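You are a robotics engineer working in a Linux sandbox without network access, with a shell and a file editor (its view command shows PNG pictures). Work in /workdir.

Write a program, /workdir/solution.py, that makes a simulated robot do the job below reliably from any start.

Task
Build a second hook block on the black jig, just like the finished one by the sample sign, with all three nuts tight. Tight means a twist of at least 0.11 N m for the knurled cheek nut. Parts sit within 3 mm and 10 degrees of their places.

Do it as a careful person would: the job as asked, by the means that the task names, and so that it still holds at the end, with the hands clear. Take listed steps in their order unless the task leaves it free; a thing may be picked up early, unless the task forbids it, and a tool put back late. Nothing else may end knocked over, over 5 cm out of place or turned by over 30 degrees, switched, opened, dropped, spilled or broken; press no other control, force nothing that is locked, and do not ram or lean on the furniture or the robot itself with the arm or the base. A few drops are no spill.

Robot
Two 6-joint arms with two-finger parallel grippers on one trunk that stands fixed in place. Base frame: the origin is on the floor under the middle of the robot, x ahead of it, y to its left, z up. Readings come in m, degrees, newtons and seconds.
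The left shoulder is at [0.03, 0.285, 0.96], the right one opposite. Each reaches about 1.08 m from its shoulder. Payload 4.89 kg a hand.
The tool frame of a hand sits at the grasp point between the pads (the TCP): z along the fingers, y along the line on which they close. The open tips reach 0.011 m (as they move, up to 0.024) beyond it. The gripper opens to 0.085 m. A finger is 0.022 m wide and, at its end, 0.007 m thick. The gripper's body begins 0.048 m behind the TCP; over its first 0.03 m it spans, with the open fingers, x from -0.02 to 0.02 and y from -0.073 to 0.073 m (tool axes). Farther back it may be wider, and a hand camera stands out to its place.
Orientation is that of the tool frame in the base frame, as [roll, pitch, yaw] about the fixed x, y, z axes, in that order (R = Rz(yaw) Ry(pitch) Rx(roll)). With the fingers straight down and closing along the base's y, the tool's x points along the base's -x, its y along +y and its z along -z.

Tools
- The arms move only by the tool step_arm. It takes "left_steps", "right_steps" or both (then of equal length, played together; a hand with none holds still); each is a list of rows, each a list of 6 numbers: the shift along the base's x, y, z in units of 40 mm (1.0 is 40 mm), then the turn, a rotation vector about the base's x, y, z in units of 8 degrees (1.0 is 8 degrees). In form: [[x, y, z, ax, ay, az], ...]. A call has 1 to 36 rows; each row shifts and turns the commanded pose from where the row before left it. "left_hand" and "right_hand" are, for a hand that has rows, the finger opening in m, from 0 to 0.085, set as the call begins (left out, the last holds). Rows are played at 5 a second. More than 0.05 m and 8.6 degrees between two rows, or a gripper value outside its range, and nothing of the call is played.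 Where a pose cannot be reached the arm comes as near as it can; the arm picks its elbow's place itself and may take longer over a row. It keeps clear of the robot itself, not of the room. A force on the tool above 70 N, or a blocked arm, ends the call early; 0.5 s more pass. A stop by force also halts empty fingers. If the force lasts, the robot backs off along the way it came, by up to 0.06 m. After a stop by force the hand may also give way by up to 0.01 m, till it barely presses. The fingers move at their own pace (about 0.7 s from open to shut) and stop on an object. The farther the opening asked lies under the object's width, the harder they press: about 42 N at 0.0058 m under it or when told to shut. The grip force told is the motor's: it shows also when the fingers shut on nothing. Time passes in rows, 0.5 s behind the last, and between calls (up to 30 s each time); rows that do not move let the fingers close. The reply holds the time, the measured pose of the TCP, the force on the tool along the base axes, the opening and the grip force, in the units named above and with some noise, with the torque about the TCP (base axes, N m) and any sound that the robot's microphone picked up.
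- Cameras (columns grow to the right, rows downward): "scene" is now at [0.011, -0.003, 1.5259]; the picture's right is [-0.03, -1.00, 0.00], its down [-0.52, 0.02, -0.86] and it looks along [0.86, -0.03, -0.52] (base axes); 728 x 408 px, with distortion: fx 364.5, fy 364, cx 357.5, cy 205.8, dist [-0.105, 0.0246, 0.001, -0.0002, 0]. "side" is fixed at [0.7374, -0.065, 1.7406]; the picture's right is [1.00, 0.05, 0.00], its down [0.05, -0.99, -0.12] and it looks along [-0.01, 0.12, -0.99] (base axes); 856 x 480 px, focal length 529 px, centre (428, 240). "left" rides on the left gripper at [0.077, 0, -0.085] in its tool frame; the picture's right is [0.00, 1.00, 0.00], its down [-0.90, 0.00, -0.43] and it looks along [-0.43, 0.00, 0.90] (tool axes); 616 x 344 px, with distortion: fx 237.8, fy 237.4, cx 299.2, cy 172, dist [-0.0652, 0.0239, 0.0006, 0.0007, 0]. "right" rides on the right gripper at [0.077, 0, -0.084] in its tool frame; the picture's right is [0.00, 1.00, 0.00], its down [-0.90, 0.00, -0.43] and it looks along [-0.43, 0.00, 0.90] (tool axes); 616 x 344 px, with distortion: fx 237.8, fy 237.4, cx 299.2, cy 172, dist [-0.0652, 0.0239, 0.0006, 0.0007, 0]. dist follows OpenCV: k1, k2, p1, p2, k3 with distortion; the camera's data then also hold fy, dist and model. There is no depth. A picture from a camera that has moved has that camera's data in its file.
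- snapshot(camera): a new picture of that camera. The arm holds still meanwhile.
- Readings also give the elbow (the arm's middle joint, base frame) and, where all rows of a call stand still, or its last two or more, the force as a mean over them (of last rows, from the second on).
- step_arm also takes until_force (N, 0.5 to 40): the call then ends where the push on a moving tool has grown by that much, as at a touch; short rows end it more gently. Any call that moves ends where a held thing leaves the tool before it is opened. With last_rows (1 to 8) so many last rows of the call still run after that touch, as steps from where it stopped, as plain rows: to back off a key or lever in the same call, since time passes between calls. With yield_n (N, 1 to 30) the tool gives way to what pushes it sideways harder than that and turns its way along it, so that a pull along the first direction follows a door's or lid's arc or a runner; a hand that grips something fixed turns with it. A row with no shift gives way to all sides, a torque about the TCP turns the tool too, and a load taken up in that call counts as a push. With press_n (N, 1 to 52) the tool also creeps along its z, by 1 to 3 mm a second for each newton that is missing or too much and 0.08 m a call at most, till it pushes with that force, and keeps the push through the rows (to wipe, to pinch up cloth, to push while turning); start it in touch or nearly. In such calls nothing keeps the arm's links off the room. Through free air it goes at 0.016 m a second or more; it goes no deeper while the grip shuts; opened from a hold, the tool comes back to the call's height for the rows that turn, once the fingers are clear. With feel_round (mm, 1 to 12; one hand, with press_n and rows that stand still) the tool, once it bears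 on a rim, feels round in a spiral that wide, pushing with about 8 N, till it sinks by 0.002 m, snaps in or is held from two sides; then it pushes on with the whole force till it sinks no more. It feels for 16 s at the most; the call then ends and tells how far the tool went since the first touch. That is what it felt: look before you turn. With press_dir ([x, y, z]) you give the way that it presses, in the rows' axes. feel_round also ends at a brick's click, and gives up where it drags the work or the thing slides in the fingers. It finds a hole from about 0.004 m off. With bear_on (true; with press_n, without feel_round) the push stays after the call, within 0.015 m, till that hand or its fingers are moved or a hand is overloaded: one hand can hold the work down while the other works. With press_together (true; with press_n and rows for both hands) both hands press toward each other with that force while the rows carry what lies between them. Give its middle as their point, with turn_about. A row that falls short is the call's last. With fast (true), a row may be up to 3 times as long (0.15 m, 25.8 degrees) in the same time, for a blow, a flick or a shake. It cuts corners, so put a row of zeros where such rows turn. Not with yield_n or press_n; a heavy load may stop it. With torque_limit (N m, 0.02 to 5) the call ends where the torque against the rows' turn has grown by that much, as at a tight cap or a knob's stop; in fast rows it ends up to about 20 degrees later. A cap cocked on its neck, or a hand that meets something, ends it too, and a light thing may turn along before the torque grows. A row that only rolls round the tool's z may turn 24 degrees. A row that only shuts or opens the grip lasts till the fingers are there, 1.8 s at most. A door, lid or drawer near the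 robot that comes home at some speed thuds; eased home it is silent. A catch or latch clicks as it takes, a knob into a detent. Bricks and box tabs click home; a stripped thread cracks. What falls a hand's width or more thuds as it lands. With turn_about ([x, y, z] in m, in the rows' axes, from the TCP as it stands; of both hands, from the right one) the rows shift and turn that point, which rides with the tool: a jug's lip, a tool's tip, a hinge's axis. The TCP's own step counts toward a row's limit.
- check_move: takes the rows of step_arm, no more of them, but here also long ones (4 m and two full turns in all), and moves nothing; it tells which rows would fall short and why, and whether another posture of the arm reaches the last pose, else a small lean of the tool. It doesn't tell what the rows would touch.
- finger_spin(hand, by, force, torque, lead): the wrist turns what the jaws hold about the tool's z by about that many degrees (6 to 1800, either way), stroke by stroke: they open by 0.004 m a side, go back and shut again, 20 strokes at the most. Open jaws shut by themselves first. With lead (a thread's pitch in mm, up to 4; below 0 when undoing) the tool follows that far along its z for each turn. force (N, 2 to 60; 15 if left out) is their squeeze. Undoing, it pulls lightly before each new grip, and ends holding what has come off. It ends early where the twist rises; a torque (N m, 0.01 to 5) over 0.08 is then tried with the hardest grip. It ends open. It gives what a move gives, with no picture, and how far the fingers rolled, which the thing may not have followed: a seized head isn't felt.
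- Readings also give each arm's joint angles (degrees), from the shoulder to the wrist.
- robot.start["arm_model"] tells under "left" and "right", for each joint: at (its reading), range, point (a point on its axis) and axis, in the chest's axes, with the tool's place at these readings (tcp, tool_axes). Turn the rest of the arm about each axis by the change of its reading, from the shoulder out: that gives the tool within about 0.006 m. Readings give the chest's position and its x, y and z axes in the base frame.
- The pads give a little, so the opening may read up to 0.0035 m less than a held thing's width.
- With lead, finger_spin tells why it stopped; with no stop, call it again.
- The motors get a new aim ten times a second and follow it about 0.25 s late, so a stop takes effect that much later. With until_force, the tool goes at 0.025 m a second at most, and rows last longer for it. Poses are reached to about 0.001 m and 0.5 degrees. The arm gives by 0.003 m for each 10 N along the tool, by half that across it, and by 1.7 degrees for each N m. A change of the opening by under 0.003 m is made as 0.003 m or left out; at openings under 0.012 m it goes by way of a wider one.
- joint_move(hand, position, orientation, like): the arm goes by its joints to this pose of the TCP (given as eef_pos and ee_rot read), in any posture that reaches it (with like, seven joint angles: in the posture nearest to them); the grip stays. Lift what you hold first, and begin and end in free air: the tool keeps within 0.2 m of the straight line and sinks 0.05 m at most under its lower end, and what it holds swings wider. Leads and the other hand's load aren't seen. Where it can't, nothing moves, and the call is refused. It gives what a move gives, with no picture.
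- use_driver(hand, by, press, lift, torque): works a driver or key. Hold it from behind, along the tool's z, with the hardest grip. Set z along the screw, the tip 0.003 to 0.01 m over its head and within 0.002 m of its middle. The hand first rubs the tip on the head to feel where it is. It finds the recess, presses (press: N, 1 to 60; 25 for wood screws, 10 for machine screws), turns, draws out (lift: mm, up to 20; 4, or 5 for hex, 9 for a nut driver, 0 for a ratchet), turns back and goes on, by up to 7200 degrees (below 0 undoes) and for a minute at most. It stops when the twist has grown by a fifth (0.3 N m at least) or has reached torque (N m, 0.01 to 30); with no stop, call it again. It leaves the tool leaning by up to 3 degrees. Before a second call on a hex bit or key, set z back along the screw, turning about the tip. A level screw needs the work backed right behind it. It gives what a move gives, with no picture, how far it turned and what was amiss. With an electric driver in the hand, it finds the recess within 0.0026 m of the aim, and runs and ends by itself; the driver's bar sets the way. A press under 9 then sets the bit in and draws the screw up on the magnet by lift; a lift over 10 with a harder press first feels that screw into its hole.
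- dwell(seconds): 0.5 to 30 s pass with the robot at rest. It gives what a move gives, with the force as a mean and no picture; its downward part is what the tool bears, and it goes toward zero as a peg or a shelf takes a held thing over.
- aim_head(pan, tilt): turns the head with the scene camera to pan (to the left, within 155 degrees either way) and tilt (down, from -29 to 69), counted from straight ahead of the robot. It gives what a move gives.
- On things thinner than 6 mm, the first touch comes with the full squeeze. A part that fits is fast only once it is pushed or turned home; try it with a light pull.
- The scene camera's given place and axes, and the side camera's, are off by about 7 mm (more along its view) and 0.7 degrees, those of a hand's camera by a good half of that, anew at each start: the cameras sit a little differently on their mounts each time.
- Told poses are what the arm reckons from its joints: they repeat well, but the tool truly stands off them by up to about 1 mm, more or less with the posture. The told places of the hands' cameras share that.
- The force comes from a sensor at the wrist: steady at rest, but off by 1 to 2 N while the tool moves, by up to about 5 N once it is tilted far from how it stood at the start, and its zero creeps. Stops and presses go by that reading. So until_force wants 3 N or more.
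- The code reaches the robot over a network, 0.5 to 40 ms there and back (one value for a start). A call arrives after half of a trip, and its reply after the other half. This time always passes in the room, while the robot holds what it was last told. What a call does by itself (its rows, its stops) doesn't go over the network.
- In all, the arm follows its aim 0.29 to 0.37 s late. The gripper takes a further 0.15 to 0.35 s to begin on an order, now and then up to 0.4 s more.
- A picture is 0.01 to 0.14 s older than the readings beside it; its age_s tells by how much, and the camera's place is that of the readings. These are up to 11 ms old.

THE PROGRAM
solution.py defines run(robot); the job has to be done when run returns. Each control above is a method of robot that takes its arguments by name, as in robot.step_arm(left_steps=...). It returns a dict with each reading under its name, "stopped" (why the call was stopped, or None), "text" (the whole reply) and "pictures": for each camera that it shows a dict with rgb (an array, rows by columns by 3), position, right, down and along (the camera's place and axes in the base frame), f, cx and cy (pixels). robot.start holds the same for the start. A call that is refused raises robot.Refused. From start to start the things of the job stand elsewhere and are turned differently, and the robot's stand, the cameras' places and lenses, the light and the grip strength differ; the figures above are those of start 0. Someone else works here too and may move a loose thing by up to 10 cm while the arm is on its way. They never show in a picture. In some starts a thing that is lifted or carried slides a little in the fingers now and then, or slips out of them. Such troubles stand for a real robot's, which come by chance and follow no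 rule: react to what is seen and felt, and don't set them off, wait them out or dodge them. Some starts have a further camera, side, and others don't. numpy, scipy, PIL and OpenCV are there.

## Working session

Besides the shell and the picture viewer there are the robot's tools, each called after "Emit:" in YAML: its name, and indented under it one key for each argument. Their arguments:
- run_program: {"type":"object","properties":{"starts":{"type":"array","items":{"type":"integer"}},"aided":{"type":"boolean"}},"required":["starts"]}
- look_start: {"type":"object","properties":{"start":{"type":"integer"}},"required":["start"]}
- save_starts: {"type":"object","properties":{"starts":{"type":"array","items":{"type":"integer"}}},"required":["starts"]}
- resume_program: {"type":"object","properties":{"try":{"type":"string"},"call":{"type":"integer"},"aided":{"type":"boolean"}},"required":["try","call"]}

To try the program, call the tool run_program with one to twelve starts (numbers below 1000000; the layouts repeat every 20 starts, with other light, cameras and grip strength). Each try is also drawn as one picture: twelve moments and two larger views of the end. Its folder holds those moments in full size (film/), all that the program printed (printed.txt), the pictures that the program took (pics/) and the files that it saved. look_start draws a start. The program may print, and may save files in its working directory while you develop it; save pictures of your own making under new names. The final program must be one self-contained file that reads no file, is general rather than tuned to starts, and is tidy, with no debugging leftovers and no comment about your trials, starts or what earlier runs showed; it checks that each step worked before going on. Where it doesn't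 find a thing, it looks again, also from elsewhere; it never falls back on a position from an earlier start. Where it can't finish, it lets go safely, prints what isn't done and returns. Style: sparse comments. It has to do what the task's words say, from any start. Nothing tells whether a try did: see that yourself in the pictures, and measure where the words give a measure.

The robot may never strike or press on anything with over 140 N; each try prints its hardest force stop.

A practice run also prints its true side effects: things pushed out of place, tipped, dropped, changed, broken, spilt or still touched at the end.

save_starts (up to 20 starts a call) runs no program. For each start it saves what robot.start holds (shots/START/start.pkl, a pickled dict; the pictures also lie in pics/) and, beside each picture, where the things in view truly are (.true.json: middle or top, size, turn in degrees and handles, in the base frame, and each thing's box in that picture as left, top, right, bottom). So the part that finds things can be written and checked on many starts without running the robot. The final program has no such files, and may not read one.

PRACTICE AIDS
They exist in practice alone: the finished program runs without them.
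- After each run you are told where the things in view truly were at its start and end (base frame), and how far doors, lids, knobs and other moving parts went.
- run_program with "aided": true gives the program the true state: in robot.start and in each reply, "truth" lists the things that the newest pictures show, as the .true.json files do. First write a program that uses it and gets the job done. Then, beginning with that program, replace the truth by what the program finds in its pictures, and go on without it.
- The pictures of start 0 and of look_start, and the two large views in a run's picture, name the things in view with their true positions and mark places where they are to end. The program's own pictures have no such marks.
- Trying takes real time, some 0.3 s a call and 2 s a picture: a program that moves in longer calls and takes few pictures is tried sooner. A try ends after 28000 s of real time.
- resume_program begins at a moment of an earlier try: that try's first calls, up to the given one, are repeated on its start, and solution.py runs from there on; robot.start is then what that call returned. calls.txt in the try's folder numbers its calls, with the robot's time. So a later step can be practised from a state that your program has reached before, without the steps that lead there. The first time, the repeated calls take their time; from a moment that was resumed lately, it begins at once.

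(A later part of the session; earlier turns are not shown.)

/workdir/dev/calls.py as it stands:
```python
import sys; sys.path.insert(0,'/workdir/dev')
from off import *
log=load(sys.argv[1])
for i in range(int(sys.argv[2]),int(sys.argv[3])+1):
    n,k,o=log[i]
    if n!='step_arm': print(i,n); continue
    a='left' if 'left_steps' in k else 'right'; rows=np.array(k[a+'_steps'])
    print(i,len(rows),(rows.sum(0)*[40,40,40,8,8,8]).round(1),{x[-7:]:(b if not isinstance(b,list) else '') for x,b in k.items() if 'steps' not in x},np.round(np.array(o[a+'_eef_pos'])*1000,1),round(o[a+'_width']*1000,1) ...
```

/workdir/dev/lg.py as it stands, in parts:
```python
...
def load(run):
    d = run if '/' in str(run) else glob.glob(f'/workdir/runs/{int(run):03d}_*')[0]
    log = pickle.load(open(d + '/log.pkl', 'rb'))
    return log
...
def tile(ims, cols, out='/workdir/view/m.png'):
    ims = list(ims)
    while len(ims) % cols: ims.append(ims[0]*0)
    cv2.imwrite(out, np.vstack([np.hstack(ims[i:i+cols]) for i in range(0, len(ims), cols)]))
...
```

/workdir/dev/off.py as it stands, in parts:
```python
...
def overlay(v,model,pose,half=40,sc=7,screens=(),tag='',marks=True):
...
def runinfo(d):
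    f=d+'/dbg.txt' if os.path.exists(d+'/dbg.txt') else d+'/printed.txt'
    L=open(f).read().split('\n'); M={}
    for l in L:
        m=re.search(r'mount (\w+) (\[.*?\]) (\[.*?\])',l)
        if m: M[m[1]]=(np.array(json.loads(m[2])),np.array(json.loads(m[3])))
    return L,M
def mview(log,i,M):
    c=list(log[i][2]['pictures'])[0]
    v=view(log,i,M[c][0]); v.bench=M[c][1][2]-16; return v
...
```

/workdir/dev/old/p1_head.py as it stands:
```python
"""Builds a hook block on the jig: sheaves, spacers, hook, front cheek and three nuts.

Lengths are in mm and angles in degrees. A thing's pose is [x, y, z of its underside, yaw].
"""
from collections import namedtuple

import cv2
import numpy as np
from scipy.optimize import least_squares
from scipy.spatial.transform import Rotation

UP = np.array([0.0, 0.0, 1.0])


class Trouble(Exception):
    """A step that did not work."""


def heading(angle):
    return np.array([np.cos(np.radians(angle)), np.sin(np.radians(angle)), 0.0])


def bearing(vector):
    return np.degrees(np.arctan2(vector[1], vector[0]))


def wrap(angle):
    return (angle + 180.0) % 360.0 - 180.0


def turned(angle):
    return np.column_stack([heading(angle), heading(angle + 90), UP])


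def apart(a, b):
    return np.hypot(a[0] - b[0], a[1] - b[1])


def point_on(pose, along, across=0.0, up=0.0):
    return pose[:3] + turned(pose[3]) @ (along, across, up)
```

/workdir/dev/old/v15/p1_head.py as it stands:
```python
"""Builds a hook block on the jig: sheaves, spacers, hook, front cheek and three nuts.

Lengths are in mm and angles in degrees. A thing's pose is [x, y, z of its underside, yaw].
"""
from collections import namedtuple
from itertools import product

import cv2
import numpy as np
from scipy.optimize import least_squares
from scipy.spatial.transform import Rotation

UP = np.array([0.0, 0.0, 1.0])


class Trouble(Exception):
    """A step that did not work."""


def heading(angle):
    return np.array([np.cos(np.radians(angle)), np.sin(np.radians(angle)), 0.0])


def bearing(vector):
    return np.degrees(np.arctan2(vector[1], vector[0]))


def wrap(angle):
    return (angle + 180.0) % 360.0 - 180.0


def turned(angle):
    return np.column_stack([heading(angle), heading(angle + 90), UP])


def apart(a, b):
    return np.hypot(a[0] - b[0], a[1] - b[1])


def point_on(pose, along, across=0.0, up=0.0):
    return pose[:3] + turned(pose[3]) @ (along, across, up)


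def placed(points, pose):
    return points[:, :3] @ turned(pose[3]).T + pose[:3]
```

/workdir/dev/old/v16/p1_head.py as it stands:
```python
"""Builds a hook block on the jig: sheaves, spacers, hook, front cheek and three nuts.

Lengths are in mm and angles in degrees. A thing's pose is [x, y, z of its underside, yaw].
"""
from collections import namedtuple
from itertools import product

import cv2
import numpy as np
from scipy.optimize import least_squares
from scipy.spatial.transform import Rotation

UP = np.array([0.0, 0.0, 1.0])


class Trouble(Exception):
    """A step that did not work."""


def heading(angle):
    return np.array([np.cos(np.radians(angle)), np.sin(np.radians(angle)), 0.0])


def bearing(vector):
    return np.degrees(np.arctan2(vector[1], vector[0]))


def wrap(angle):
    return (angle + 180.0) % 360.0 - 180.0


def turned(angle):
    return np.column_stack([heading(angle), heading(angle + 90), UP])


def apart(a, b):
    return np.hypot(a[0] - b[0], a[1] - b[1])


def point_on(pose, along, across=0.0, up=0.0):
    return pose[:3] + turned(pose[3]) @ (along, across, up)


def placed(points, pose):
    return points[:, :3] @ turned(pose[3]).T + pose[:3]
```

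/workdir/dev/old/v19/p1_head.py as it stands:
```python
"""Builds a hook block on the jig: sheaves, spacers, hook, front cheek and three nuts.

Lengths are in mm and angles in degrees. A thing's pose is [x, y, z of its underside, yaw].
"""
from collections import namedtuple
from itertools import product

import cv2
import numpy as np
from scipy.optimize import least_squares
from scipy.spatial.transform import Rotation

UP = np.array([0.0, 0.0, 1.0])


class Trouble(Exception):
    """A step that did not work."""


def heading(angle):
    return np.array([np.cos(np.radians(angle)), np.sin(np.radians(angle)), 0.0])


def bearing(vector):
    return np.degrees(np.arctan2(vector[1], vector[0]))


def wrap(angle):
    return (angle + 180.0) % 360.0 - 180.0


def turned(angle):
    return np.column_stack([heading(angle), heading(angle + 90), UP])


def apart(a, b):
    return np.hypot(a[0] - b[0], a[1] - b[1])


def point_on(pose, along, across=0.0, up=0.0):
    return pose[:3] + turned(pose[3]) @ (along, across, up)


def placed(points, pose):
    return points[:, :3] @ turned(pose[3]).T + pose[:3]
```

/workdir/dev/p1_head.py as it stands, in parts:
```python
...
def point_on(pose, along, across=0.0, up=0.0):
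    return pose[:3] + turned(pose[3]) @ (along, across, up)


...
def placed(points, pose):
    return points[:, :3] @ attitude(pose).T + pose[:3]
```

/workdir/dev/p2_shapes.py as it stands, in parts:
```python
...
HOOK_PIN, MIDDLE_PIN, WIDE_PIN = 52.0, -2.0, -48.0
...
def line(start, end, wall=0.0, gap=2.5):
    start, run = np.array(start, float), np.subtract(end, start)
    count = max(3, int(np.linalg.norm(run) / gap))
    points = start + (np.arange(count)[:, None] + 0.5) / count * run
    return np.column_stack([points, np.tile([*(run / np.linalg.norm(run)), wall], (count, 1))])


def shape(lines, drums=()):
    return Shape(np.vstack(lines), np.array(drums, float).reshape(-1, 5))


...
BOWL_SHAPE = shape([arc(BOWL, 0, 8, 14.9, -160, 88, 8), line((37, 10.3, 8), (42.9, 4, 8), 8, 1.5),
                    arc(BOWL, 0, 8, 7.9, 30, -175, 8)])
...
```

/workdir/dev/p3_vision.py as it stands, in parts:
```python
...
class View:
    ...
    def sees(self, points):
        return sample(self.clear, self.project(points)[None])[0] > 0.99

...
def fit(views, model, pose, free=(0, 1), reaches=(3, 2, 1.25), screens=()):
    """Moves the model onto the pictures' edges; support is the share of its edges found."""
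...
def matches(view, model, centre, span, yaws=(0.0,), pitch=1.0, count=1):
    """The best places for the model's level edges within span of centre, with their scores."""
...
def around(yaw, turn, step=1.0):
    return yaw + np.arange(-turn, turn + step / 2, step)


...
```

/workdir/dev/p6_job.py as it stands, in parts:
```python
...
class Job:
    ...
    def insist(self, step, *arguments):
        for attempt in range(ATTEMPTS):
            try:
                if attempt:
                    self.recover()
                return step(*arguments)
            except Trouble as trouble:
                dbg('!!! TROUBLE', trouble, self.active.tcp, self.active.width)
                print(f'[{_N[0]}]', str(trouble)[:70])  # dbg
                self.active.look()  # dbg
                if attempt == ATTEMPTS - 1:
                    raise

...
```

```bash
cd /workdir; cat > /tmp/hookang.py <<'E'
import sys; sys.path.insert(0,'/workdir/dev')
from off import *
for d in sys.argv[1:]:
    log=load(d); L,M=runinfo(d); out=[]
    seen=False
    for l in L:
        if '=== plan front' in l: seen=True
        m=re.match(r'\[(\d+)\] === (\w+) (\w+)',l)
        if m and seen: out.append('|'+m[2][0]+m[3][0])
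        m=re.match(r'\[(\d+)\] jig \S+ (\[.*\]) (\S+)',l)
        if m and seen:
            i=int(m[1]); jig=np.array(json.loads(m[2])); v=mview(log,i,M)
            pose=np.r_[point_on(jig,HOOK_PIN,up=8),jig[3]]
            if v.sees(placed(BOWL_SHAPE.lines,pose)).mean()<0.5: continue
            r=matches(v,BOWL_SHAPE,pose,1,around(pose[3],30,2))[0]
            f=fit([v],BOWL_SHAPE,np.r_[pose[:3],r.pose[3]],(3,))
            if f.support>0.4: out.append(f'{f.pose[3]-pose[3]:.1f}({jig[3]-270:.1f})')
    print(d[-8:],' '.join(out[:40]))
E
python3 /tmp/hookang.py runs/025_start1{00,02,03,05,09,10,11,12,13,21}
```

```text
start100 |pf -3.0(1.0) |pm -3.0(1.2) |sm -2.5(1.0) |pw -1.2(-0.6) |pw -0.4(-0.6) |sw |ph -2.2(-0.8) |sh -2.8(-0.6) |sm -2.0(-0.4) |sw -2.9(-0.8) -1.8(-0.9)
start102 |pf -0.2(-44.9) |pm -0.9(-44.9) |sm -0.5(-44.9) |pw |sw |ph |sh -0.8(-45.4) |sm -1.5(-46.0) |sw -0.7(-46.1)
start103 |pf 1.2(-44.1) |pm |sm |pw |sw |ph |sh 1.0(-45.5) |sm |sw 0.7(-45.4)
start105 |pf 0.6(-45.2) |pm -0.1(-44.8) |sm -0.5(-44.8) |pw |sw |ph |sh -0.2(-45.8) |sm -0.8(-45.8) |sw -0.4(-46.1)
start109 |pf -3.2(-45.0) |pm |sm -2.7(-44.9) |pw |sw |ph -0.5(-45.9) |sh -0.7(-45.8) |sm -0.7(-45.9) |sw -1.1(-45.8)
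start110 |pf 0.3(-45.2) |pm 0.0(-45.1) |sm 0.6(-44.9) |pw |pw |sw |ph 0.6(-45.1) |sh 2.0(-45.1) |sm 0.8(-46.0) |sw 0.9(-46.1)
start111 |pf 1.5(-45.2) |pm |sm 1.4(-45.1) |pw |sw |ph -0.4(-45.9) |sh -0.6(-45.8) |sm 0.4(-46.3) |sw 1.1(-46.5)
start112 |pf -1.3(-45.5) |pm |sm 1.9(-45.3) |pw |sw |ph -0.3(-45.5) |sh -0.7(-45.6) |sm 0.9(-46.1) |sw -0.5(-45.7)
start113 |pf -0.9(-0.4) |pm 0.3(-0.5) |sm 0.1(-0.5) |pw -0.9(-0.8) |sw -0.1(-0.8) |ph -2.3(-0.7) |sh -1.5(-0.6) |sm -0.2(-0.7) |sw -0.7(-1.2)
start121 |pf -2.2(0.2) |pm 0.4(-0.4) |sm -1.7(0.1) |pw |sw |ph -8.1(0.1) |sh |sm -8.6(-0.4) |sw -7.8(-0.8) -6.4(0.2) -6.5(1.0) -6.2(0.7) -6.4(1.4) -5.8(1.2) -6.1(2.1) -6.2(2.1) -6.3(2.8) -5.8(2.8) -6.3(3.7) -5.9(3.3) -5.9(4.0)
```

```bash
cd /workdir; cat /tmp/slips.py; for d in runs/025_* runs/019_* runs/016_* runs/015_*; do echo "$d: $(grep -E 'TROUBLE' $d/dbg.txt | sed -E 's/!!! TROUBLE //; s/ \[[-0-9., ]+\] [0-9.]+$//' | cut -c1-50 | head -4 | tr '\n' ';')"; done 2>&1 | cut -c1-230
```

```text
import sys,glob; sys.path.insert(0,'/workdir/dev')
from lg import *
for d in sorted(sum([glob.glob(f'/workdir/runs/{a}*') for a in sys.argv[1:]],[])):
    try: log=load(d)
    except Exception as e: continue
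    grip=None; carries=0
    for i,(n,k,o) in enumerate(log):
        if n!='step_arm': continue
        a='left' if 'left_steps' in k else 'right'
        if o[a+'_grip_force']>5 and grip is None: grip=(i,o['time'],np.array(o[a+'_eef_pos'])*1000,o[a+'_width']*1000)
        if o['stopped'] and 'left the tool' in o['stopped'] and grip:
            p=np.array(o[a+'_eef_pos'])*1000
            print(d[-11:],i,'calls',i-grip[0],'dt',round(o['time']-grip[1],1),'w',round(grip[3]),'moved',np.round(p-grip[2]),'at',np.round(p),o['stopped'][:18], [l for l in o['text'].split('\n') if 'sound' in l or 'hear' in l])
        if o[a+'_grip_force']<5: grip=None
runs/025_start100: [44] the bench was not felt where it was seen;[360] the nut has been moved;
runs/025_start101: [57] the cream sheave has been moved;[130] a part slipped from the fingers;[155] something is in the hand's way;[241] the spacer is not where it was seen;
runs/025_start102: [77] the teal sheave has been moved;
runs/025_start103: 
runs/025_start105: 
runs/025_start107: [61] a part slipped from the fingers;[88] the cream sheave was not found;[115] the cream sheave was not found;[142] the cream sheave was not found;
runs/025_start109: 
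runs/025_start110: [332] the nut is not where it was seen;
runs/025_start111: 
runs/025_start112: 
runs/025_start113: 
runs/025_start121: [53] the cream sheave is not where it was seen;[958] the hook is askew;[971] the hook is askew;[983] the hook is askew;
runs/019_start60: [265] stopped in row 3 (right hand): the held thin;[301] the arm fell short;[331] stopped in row 3 (right hand): the held thin;[532] the arm fell short;
runs/019_start61: [56] the cream sheave has been moved;[130] the spacer has slid in the fingers;[372] stopped in row 3 (right hand): the held thin;[390] stopped in row 3 (right hand): the held thin;
runs/019_start64: [496] stopped in row 3 (left hand): the held thing;[513] stopped in row 3 (left hand): the held thing;[550] stopped in row 1 (left hand): the held thing;[578] stopped in row 1 (left hand): the held thing;
runs/019_start66: [267] stopped in row 1 (right hand): the held thin;
runs/019_start68: [198] the front cheek does not go onto its pin;[257] stopped in row 7 (right hand): the held thin;[367] stopped in row 4 (right hand): the held thin;[504] stopped in row 4 (left hand): the held thing;
runs/019_start74: [121] stopped in row 6 (left hand): the held thing;[287] stopped in row 4 (left hand): the held thing;[316] stopped in row 4 (left hand): the held thing;[348] stopped in row 4 (left hand): the held thing;
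runs/019_start75: [267] stopped in row 3 (left hand): the held thing;[511] stopped in row 2 (left hand): the held thing;[534] stopped in row 3 (left hand): the held thing;[585] stopped in row 3 (left hand): the held thing;
runs/019_start76: [168] stopped in row 6 (right hand): the held thin;[188] the front cheek is out of reach;[209] the front cheek is out of reach;[237] the front cheek was not found;
runs/019_start77: [255] stopped in row 3 (left hand): the held thing;[271] stopped in row 3 (left hand): the held thing;[302] stopped in row 3 (left hand): the held thing;[593] stopped in row 2 (left hand): the held thing;
runs/019_start79: 
runs/019_start80: [246] stopped in row 3 (right hand): the held thin;
runs/019_start81: [44] the bench was not felt where it was seen;[78] the cream sheave is not where it was seen;[387] stopped in row 3 (right hand): the held thin;[406] stopped in row 3 (right hand): the held thin;
runs/016_start40: [13] the jig is not where it was seen;[26] the jig is not where it was seen;
runs/016_start41: [74] the teal sheave is not where it was seen;[121] the bench was not felt where it was seen;[149] the bench was not felt where it was seen;[219] the arm fell short;
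runs/016_start42: [265] stopped in row 7 (right hand): the held thin;
runs/016_start43: [343] the nut has slid in the fingers;[346] stopped in row 16 (right hand): the held thi;
runs/016_start44: [350] the hook end nut does not get tight;[390] the hook end nut does not get tight;[424] the hook end nut does not get tight;[458] the hook end nut does not get tight;
runs/016_start47: [380] the hook end nut does not get tight;[420] the hook end nut does not get tight;[460] the hook end nut does not get tight;[505] the hook end nut does not get tight;
runs/016_start53: [376] the hook end nut does not get tight;[417] the hook end nut does not get tight;[455] the hook end nut does not get tight;[500] the hook end nut does not get tight;
runs/016_start58: [94] the teal sheave has been moved;
runs/015_start20: [67] the teal sheave has been moved;[889] the hook end nut does not get tight;[2278] the hook end nut does not get tight;[3658] the hook end nut does not get tight;
runs/015_start21: [43] the cream sheave is not where it was seen;[66] the cream sheave is not where it was seen;[89] the cream sheave is not where it was seen;[143] stopped in row 4 (left hand): the held thing;
runs/015_start26: [492] stopped in row 1 (right hand): the held thin;[636] the hook end nut is not between the fingers;[659] the jig was not found;[682] the jig was not found;
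runs/015_start28: [46] the cream sheave has been moved;[634] the middle nut does not get tight;[1588] the middle nut does not get tight;[2268] stopped in row 2 (right hand): the held thi;
runs/015_start31: [173] stopped in row 7 (right hand): the held thin;[601] the middle nut does not get tight;[1395] stopped in row 5 (left hand): the held thin;[1416] the jig was not found;
runs/015_start32: [111] the teal sheave does not go onto its pin;[219] the spacer has been moved;[744] the middle nut does not get tight;[1744] the middle nut does not get tight;
```

```bash
cd /workdir; python3 /tmp/slips.py 0 2>&1 | awk '$4<=8' | grep -v "w 1[0-3] " | cut -c1-170 | head -50; grep -n "slid" runs/0*/dbg.txt | cut -c1-120
```

```text
011_start13 182 calls 2 dt 1.6 w 20 moved [ 0.  0. 61.] at [684. 119. 846.] stopped in row 6 ( []
/011_start5 208 calls 2 dt 1.9 w 20 moved [-1. -0. 61.] at [ 414. -163.  846.] stopped in row 7 ( []
/011_start9 209 calls 2 dt 1.6 w 20 moved [ 1.  0. 63.] at [422.  50. 848.] stopped in row 6 ( []
015_start21 143 calls 3 dt 3.4 w 50 moved [ -11. -118.   62.] at [930. 130. 849.] stopped in row 4 ( []
015_start31 173 calls 2 dt 2.0 w 20 moved [-0. -0. 62.] at [492.  -8. 847.] stopped in row 7 ( []
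015_start31 1395 calls 3 dt 3.5 w 20 moved [145. -59.  61.] at [674.  38. 846.] stopped in row 5 ( []
016_start42 265 calls 2 dt 1.6 w 20 moved [ 0.  0. 62.] at [646. -16. 847.] stopped in row 7 ( []
016_start43 346 calls 7 dt 11.0 w 20 moved [15.  5. 62.] at [ 584. -194.  848.] stopped in row 16  []
019_start60 265 calls 1 dt 1.0 w 24 moved [1. 0. 2.] at [881. -66. 837.] stopped in row 3 ( []
019_start60 664 calls 1 dt 1.2 w 9 moved [ 0. -0.  0.] at [891. -14. 838.] stopped in row 3 ( []
019_start68 257 calls 2 dt 2.1 w 20 moved [-0. -0. 62.] at [ 692. -174.  847.] stopped in row 7 ( []
019_start74 121 calls 2 dt 1.5 w 18 moved [ 0. -0. 61.] at [889.  67. 846.] stopped in row 6 ( []
019_start75 534 calls 1 dt 1.1 w 9 moved [ 1. -0.  0.] at [685.   2. 836.] stopped in row 3 ( []
019_start75 585 calls 1 dt 1.1 w 9 moved [ 1.  0. -0.] at [718.  33. 836.] stopped in row 3 ( []
019_start75 608 calls 1 dt 1.0 w 9 moved [-0. -0.  0.] at [717.  33. 836.] stopped in row 3 ( []
019_start75 639 calls 1 dt 0.9 w 28 moved [0. 0. 3.] at [718.  33. 835.] stopped in row 3 ( []
019_start76 168 calls 2 dt 1.5 w 35 moved [ 0.  0. 53.] at [692.  32. 841.] stopped in row 6 ( []
019_start77 255 calls 1 dt 1.0 w 9 moved [ 1. -1.  0.] at [684.  72. 837.] stopped in row 3 ( []
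019_start77 593 calls 3 dt 3.3 w 18 moved [-1.  1.  2.] at [719. 107. 836.] stopped in row 2 ( []
019_start80 246 calls 1 dt 1.0 w 9 moved [ 1. -1.  0.] at [882. -66. 836.] stopped in row 3 ( []
019_start81 387 calls 1 dt 1.0 w 16 moved [-1.  2.  1.] at [932.  -8. 839.] stopped in row 3 ( []
019_start81 406 calls 4 dt 4.8 w 14 moved [0. 2. 1.] at [933.  -9. 840.] stopped in row 3 ( []
019_start81 484 calls 3 dt 4.3 w 16 moved [-1.  3.  1.] at [934.  -9. 836.] stopped in row 4 ( []
25_start100 805 calls 2 dt 3.3 w 14 moved [-0.  1.  0.] at [882. -66. 836.] stopped in row 4 ( []
25_start102 746 calls 1 dt 1.4 w 9 moved [2. 0. 0.] at [790. -36. 837.] stopped in row 3 ( []
25_start103 317 calls 2 dt 2.6 w 7 moved [ 1. -0.  0.] at [ 759. -138.  837.] stopped in row 1 ( []
25_start107 61 calls 2 dt 1.9 w 30 moved [-0. -0. 60.] at [869. 387. 848.] stopped in row 7 ( []
25_start109 305 calls 1 dt 0.9 w 26 moved [0. 0. 2.] at [650.  37. 836.] stopped in row 2 ( []
25_start109 470 calls 1 dt 1.0 w 8 moved [ 0. -1.  0.] at [682.  71. 836.] stopped in row 3 ( []
25_start111 662 calls 1 dt 1.1 w 23 moved [ 2. -0.  2.] at [646. -38. 836.] stopped in row 3 ( []
runs/016_start43/dbg.txt:141:[343] !!! TROUBLE the nut has slid in the fingers [824.2, -106.3, 846.9] 19.7
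runs/019_start61/dbg.txt:65:[130] !!! TROUBLE the spacer has slid in the fingers [920.6, -55.1, 847.0] 16.1
runs/020_start76/dbg.txt:16:[46] !!! TROUBLE the front cheek has slid in the fingers [700.6, 45.4, 840.5] 34.8
```

```bash
cd /workdir; python3 dev/calls.py runs/025_start107 52 66 | cut -c1-200; python3 dev/lg.py runs/025_start107 1 3 - 52:92; sed -n 20,45p runs/025_start107/dbg.txt | cut -c1-200
```

```text
52 16 [ 510.5    7.4 -171.6    0.3    0.    -0. ] {'ft_hand': 0.044} [940.9 385.8 847.3] 44.1 0.1 [0.4, -0.5, -0.4] 0.0 
53 snapshot
54 4 [-71.3   0.6   0.8   0.2   0.   -0. ] {} [869.  386.7 848.6] 44.1 0.0 [0.9, -0.9, 0.0] 0.0 
55 14 [  0.6  -0.3 -57.5  -0.3   0.    0. ] {'l_force': 5} [869.5 386.8 790.2] 44.1 0.0 [0.4, -0.4, 0.6] 0.01 
56 snapshot
57 17 [  0.   0. -16.   0.   0.   0.] {'l_force': 3} [869.3 386.7 783. ] 44.1 0.1 [-0.1, 0.0, 0.8] 0.0 stopped in row 11 (left hand): the force on the to
58 3 [ 0.   0.   4.3  0.1  0.  -0. ] {} [869.5 386.7 787.2] 44.1 0.1 [0.2, 0.0, -0.2] 0.0 
59 2 [0. 0. 0. 0. 0. 0.] {'ft_hand': 0.022} [869.5 386.7 787.3] 29.6 20.2 [0.1, 0.1, -0.1] 0.0 
60 snapshot
61 7 [ 0.  -0.1 61.1  0.2  0.1 -0. ] {} [869.2 386.6 847.8] 19.1 0.0 [0.5, -0.5, -0.6] -0.03 stopped in row 7 (left hand): the held thing left 
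62 snapshot
63 10 [-103.9 -290.8    4.    -0.3    0.   -14.7] {'ft_hand': 0.085} [764.7  96.1 851.7] 85.0 0.0 [0.2, -0.3, 0.0] 0.0 
64 snapshot
65 7 [-189.9  -26.5   55.1   -0.1    0.1   -4.8] {'ft_hand': 0.085} [574.9  69.5 907. ] 85.0 0.1 [-0.1, -0.8, -0.3] -0.02 
66 snapshot
[41] seen nut [638.48, 152.65, 758.93, 0.0] 0.93
[41] seen nut [589.81, 77.99, 758.93, 0.0] 0.9
[41] seen nut [407.93, -31.1, 758.93, 0.0] 0.84
[44] mount left [2.38, 1.01, -4.61, -0.14, 0.51, 0.02] [716.95, 109.85, 776.83, 225.4] at [681.83, 186.45, 758.93, 0.0]
[49] mount right [-1.55, 1.06, -8.77, -0.16, -0.18, 0.52] [716.92, 108.54, 775.9, 224.83] at [596.8, 130.15, 760.83, 0.0]
[50] === plan cream sheave 1.92 left (np.float64(180.0), 0) 0.0
[53] found cream sheave 0.79 [869.58, 386.38, 760.83, 0.0] 0.72 eye [6.97, 1.9, -175.37]
[56] close [-0.87, 0.1, 0.0] 0.59
[57] touch 761.05 760.83
[60] gripped 29.6 20.2 top [-0.04, -0.22, 26.47] held [-0.76, 0.8, 26.47] 0.0 0.61
[61] !!! TROUBLE a part slipped from the fingers [869.2, 386.6, 847.8] 19.1
[64] jig 0.74 [717.09, 109.88, 776.83, 225.41] 0.77
[81] seen front cheek [637.05, 236.01, 769.83, 229.72] 0.9 [636.76, 234.75, 770.6, 229.7, -0.02, 0.73] 0.92
[81] seen teal sheave [847.3, 225.2, 760.83, 0.0] 0.92
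[81] seen hook [749.44, 286.74, 760.83, 140.55] 0.84
[81] seen spacer [827.68, 308.78, 760.83, 0.0] 0.97
[81] seen spacer [883.02, 326.88, 760.83, 0.0] 0.93
[81] seen nut [589.35, 78.71, 760.83, 0.0] 0.92
[81] seen nut [638.18, 151.94, 760.83, 0.0] 0.86
[81] seen nut [408.2, -31.11, 760.83, 0.0] 0.67
[84] seated? cream sheave 0 [-0.14, -0.18, 0.0, 0.0] 0.23 False
[86] seated? cream sheave 60 [-0.04, -0.62, 0.0, 0.0] 0.22 False
[88] seated? cream sheave -60 [0.34, -0.67, 0.0, 0.0] 0.16 False
[88] !!! TROUBLE the cream sheave was not found [767.2, 97.6, 852.3] 85.0
[91] jig 0.75 [716.91, 109.97, 776.83, 225.44] 0.72
[108] seen front cheek [637.85, 234.29, 769.83, 229.66] 0.89 [637.59, 234.59, 770.4, 229.58, -0.34, 0.99] 0.9
```

View /workdir/view/m.png

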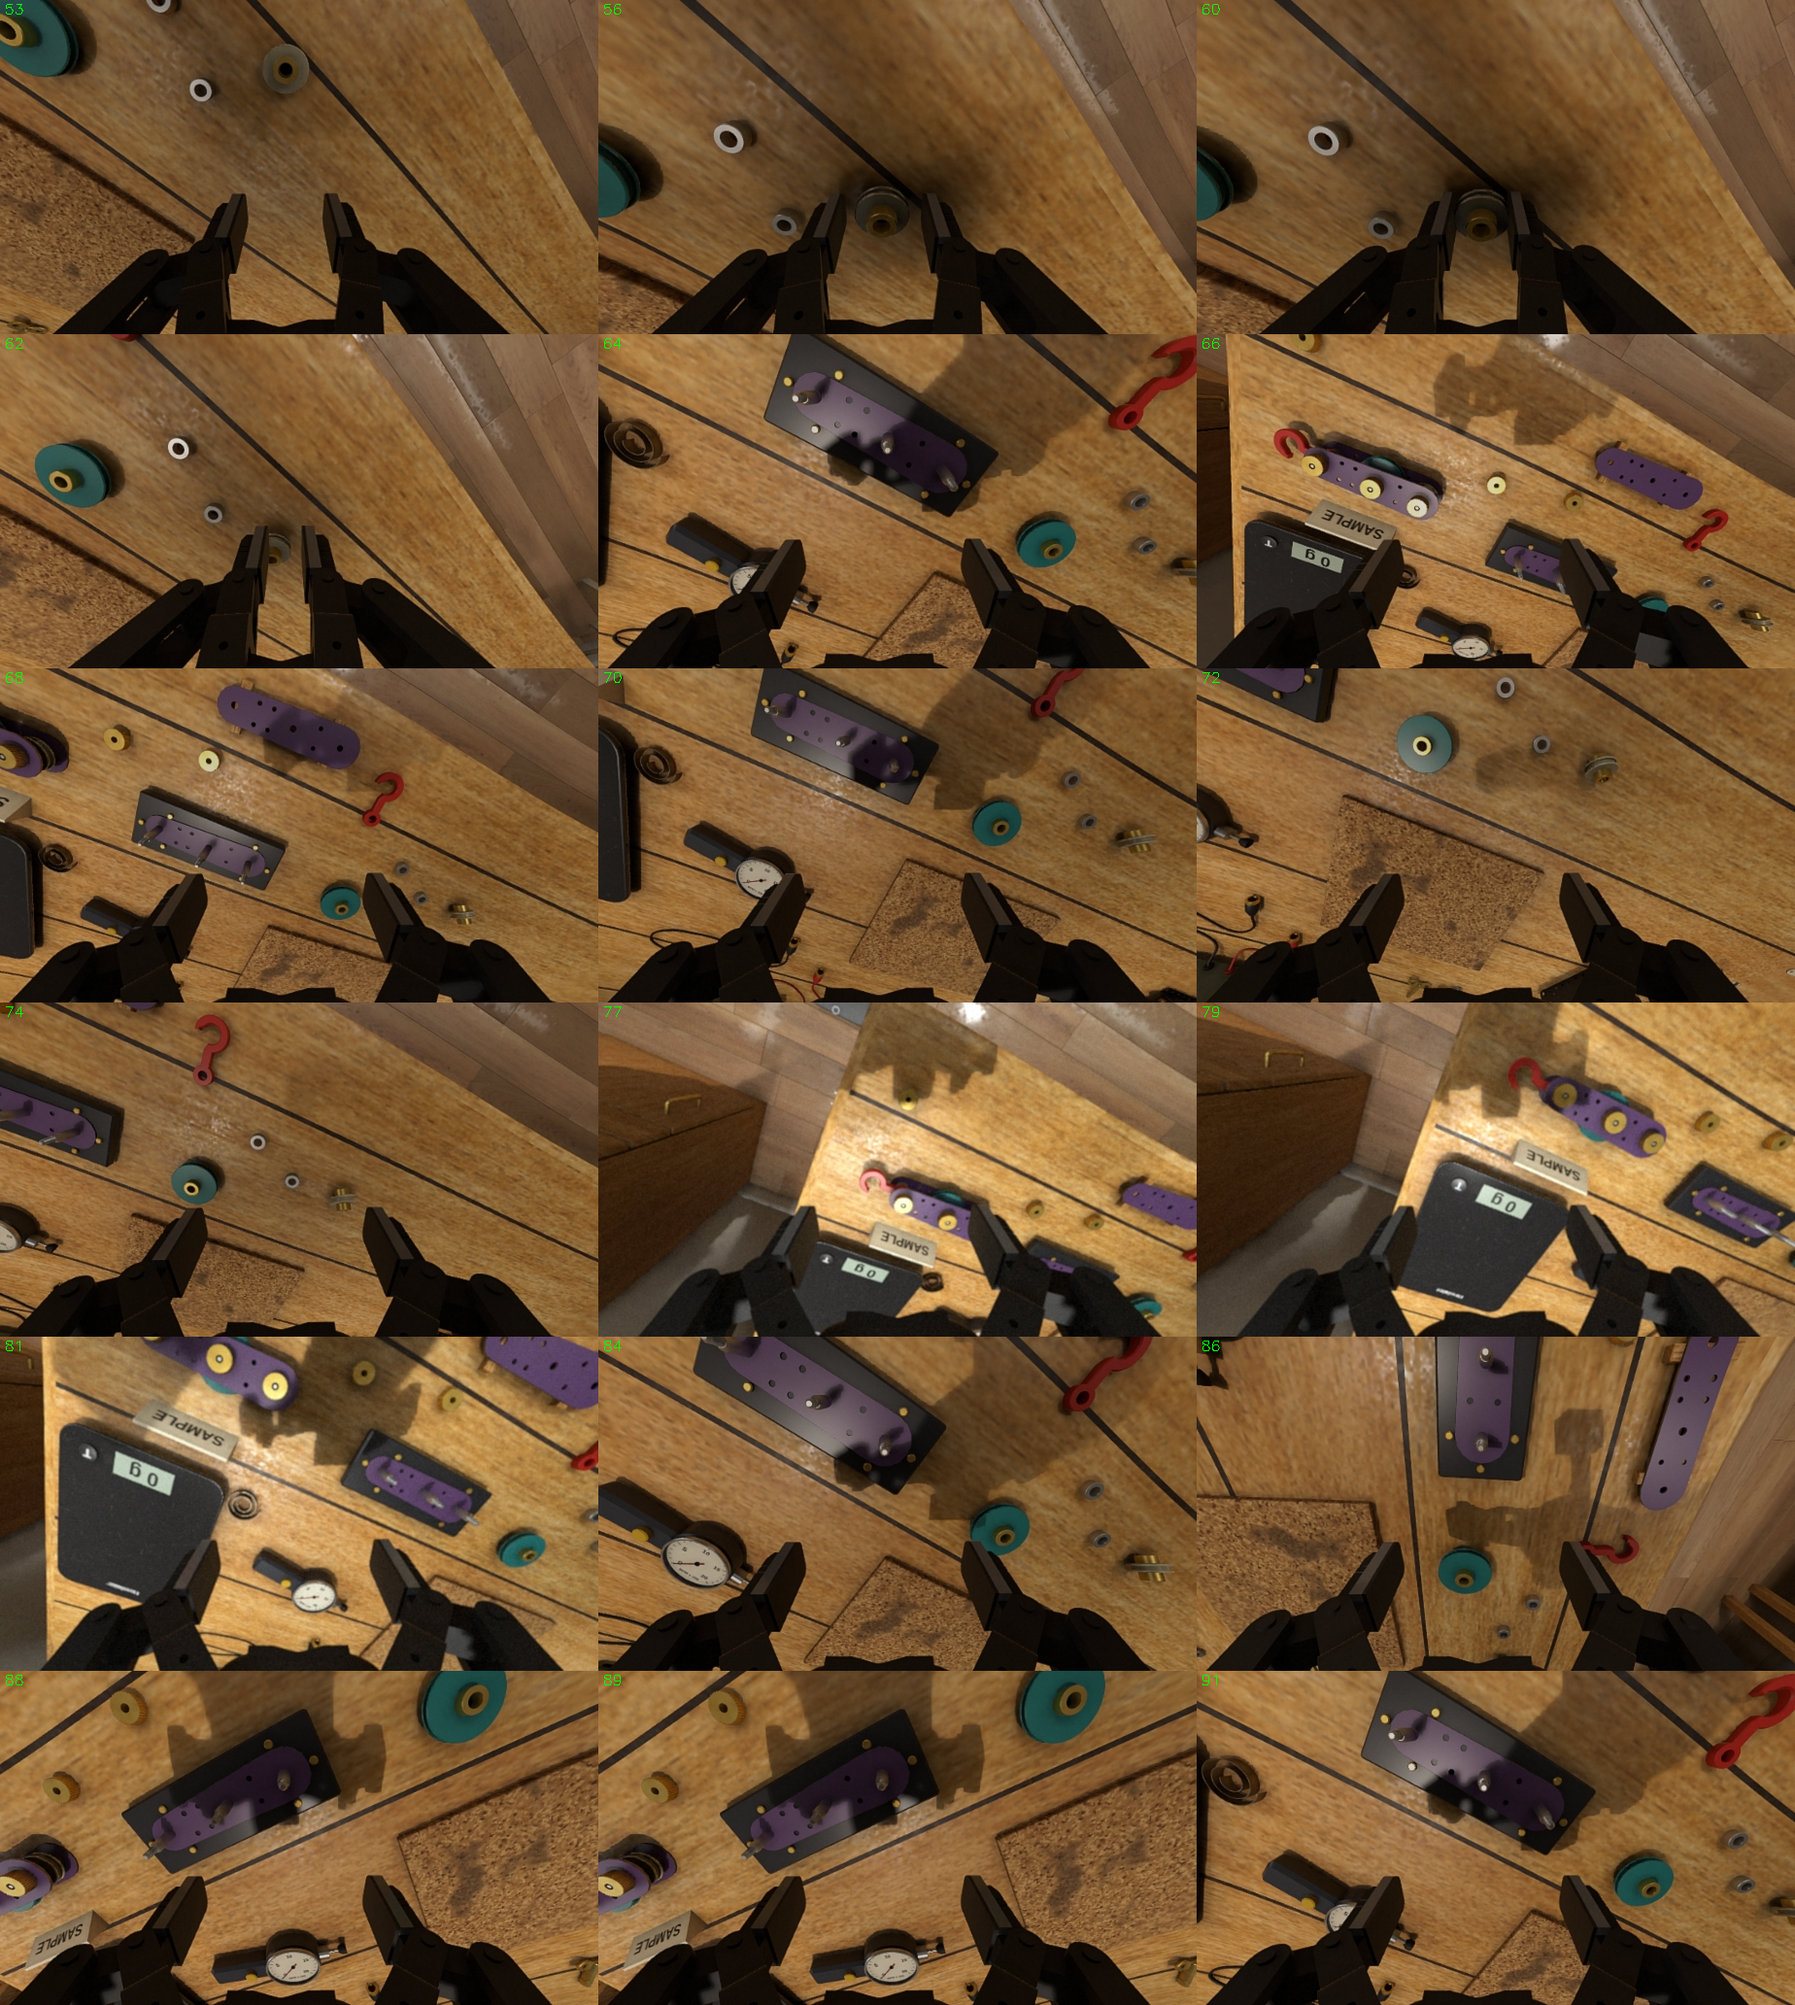

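```bash
cd /workdir; cat > /tmp/crop.py <<'E'
import sys; sys.path.insert(0,'/workdir/dev')
from off import *
def crops(d,p,lo,hi,half=28,sc=4,n=12):
    log=load(d); L,M=runinfo(d); ims=[]
    for i in range(lo,min(hi,len(log))):
        if log[i][0]!='snapshot': continue
        v=mview(log,i,M)
        if not v.sees(np.array([p],float))[0]: continue
        ims.append(overlay(v,shape([np.zeros((0,7))+0,line((0,0,0),(0.1,0,0))]),np.r_[p,0],half,sc,tag=f'{i} d{np.linalg.norm(v.eye-p):.0f}',marks=False))
    return ims[:n]
if __name__=='__main__':
    a=crops('runs/025_start101',(1076,-107,768),130,260); b=crops('runs/025_start107',(921,372,774),62,140)
    tile(a+b,6)
E
python3 /tmp/crop.py; python3 dev/calls.py runs/025_start101 126 131 | cut -c1-200
```

```text
126 3 [ 0.   0.   1.6 -0.2 -0.1  0. ] {} [764.   67.2 785.7] 30.4 0.1 [-0.3, 0.3, -0.3] 0.02 
127 2 [0. 0. 0. 0. 0. 0.] {'ht_hand': 0.008} [764.   67.1 786.7] 15.8 39.3 [0.1, 0.5, 2.6] 0.03 
128 snapshot
129 7 [ 0.  -0.1 62.4  0.3  0.1 -0. ] {} [764.3  67.1 848.3] 15.8 38.6 [-0.9, 0.0, -0.6] 0.0 
130 13 [ 154.7 -121.2    0.4   -0.2    0.     0. ] {} [892.  -32.4 848.8] 7.6 0.1 [-1.3, -0.2, -0.9] 0.0 stopped in row 10 (right hand): the held thing lef
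131 snapshot
```

View /workdir/view/m.png

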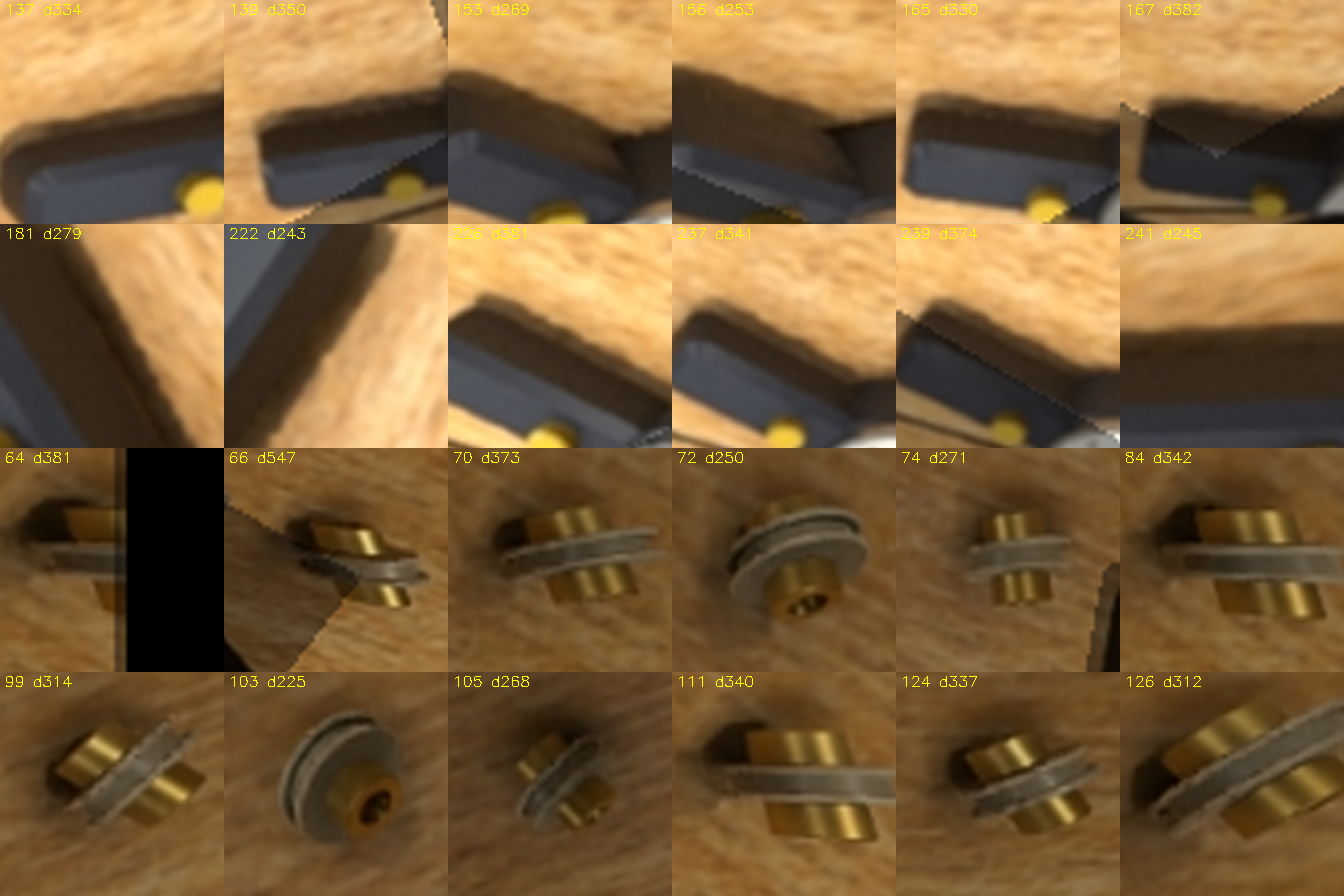

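```bash
cd /workdir; cat dev/mkresume.py dev/resume.py dev/exdrop.py; cat dev/replay.py; python3 - <<'E'
import json,glob
for s in range(20):
    T={}
    for f in glob.glob(f'shots/{s}/pics/*.true.json'):
        d=json.load(open(f)); d=d if isinstance(d,list) else d['things']
        for t in d: T[t['name']]=t
    j=[t for n,t in T.items() if 'jig' in n]
    print(s,[(t['centre'],t['yaw']) for t in j])
E
```

```text
# mkresume.py RUNDIR CALL NDONE  -> resume.py : a build that skips calibration
import sys,re,json
d,call,nd=sys.argv[1],int(sys.argv[2]),int(sys.argv[3])
M={};B={};jig=None;rest=None
for l in open(d+'/dbg.txt'):
    if int(re.match(r'\[(\d+)',l)[1])>call: break
    if m:=re.search(r'\] mount (\w+) (\[.*?\]) (\[.*?\])',l): M[m[1]]=json.loads(m[2]); B[m[1]]=json.loads(m[3])[2]-16; jig=json.loads(m[3])
    if m:=re.search(r'\] jig \S+ (\[.*?\]) (\S+)',l): jig=json.loads(m[1])
    if rest is None and (m:=re.search(r'seen front cheek (\[.*?\])',l)): rest=json.loads(m[1])
open('/workdir/dev/resume.py','w').write(f'''
def _setup(self):
    M, B = {M}, {B}
    for arm in self.rig.arms:
        arm.mount, arm.bench = np.array(M[arm.name]), B[arm.name]
    self.jig, self.rest, self.done = np.array({jig}), np.array({rest}), SEATS[:{nd}]
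    self.active = min(self.rig.arms, key=lambda arm: arm.tcp[2])
    self.rise(self.active)
Job.prepare = _setup
Job.feel_bench = lambda self, arm: None
''')

def _setup(self):
    M, B = {'left': [-2.51, 4.92, 0.67, -0.01, -0.29, -0.1], 'right': [-1.79, 2.52, 3.44, -0.61, 0.38, -0.71]}, {'left': 759.88, 'right': 760.05}
    for arm in self.rig.arms:
        arm.mount, arm.bench = np.array(M[arm.name]), B[arm.name]
    self.jig, self.rest, self.done = np.array([752.0, -69.23, 775.88, 225.26]), np.array([690.05, 28.69, 768.2, 241.15]), SEATS[:5]
    self.active = min(self.rig.arms, key=lambda arm: arm.tcp[2])
    self.rise(self.active)
Job.prepare = _setup
Job.feel_bench = lambda self, arm: None
ATTEMPTS = 12
SPIN = False
_drops = [(10, 22, 0), (25, 8, 25), (0, 0, 70), (-45, 0, 0), ('bench',)]
_put = Job.put
def _drop(self, seat, yaw):
    if not _drops:
        return _put(self, seat, yaw)
    d = _drops.pop(0); hold = self.hold; arm = hold.arm
    self.check_hold(arm.look())
    if d[0] == 'bench':
        goal = np.array([820, 110, 760, self.rest[3]])
    else:
        goal = np.r_[point_on(self.rest, d[0], d[1]), self.rest[3] + d[2]]
    arm.move(*hold.hand_at(goal, self.safe_height - goal[2]), stride=CARRYING)
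    self.check_hold(arm.look())
    arm.jaws(arm.width + 9)
    dbg('DROPPED', d, goal); arm.look()
    raise Slipped('test drop')
Job.put = _drop
def _build(self):
    self.known += [(880, 7), (950, 89), (828, 188), (832, 100), (626, -44)]
    self.prepare(); self.insist(self.complete, CHEEK_SEAT)
Job.build = _build
# replay.py RUNDIR N : feeds a run's logged replies to solution.py while its calls agree
import sys,os; sys.path[:0]=['/workdir','/workdir/dev']
from lg import *
log=load(os.path.abspath(sys.argv[1])); N=int(sys.argv[2]); os.chdir('/tmp')
if os.path.exists('dbg.txt'): os.remove('dbg.txt')
import solution
class Done(BaseException): pass
class R:
    Refused=KeyError
    def __init__(s): s.i=0; s.start={**log[0][2],'pictures':pics(log[0][2])}
    def __getattr__(s,name):
        def g(**k):
            s.i+=1
            if s.i>=min(N,len(log)): print('reached',s.i); raise Done
            n,kk,o=log[s.i]
            if n!=name or set(k)!=set(kk) or any('steps' in x and abs(np.sum(k[x],0)-np.sum(kk[x],0)).max()>0.05 for x in k): print('differs at',s.i,name,list(k),n,list(kk)); raise Done
            return {**o,'pictures':pics(o)}
        return g
try: getattr(solution,'_run',solution.run)(R())
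except Done: pass
0 []
1 []
2 [([0.752, -0.068, 0.769], -135.0)]
3 []
4 []
5 []
6 []
7 []
8 []
9 []
10 []
11 []
12 []
13 [([0.83, 0.084, 0.769], -90.0)]
14 []
15 []
16 []
17 []
18 [([0.788, -0.103, 0.769], -135.0)]
19 []
```

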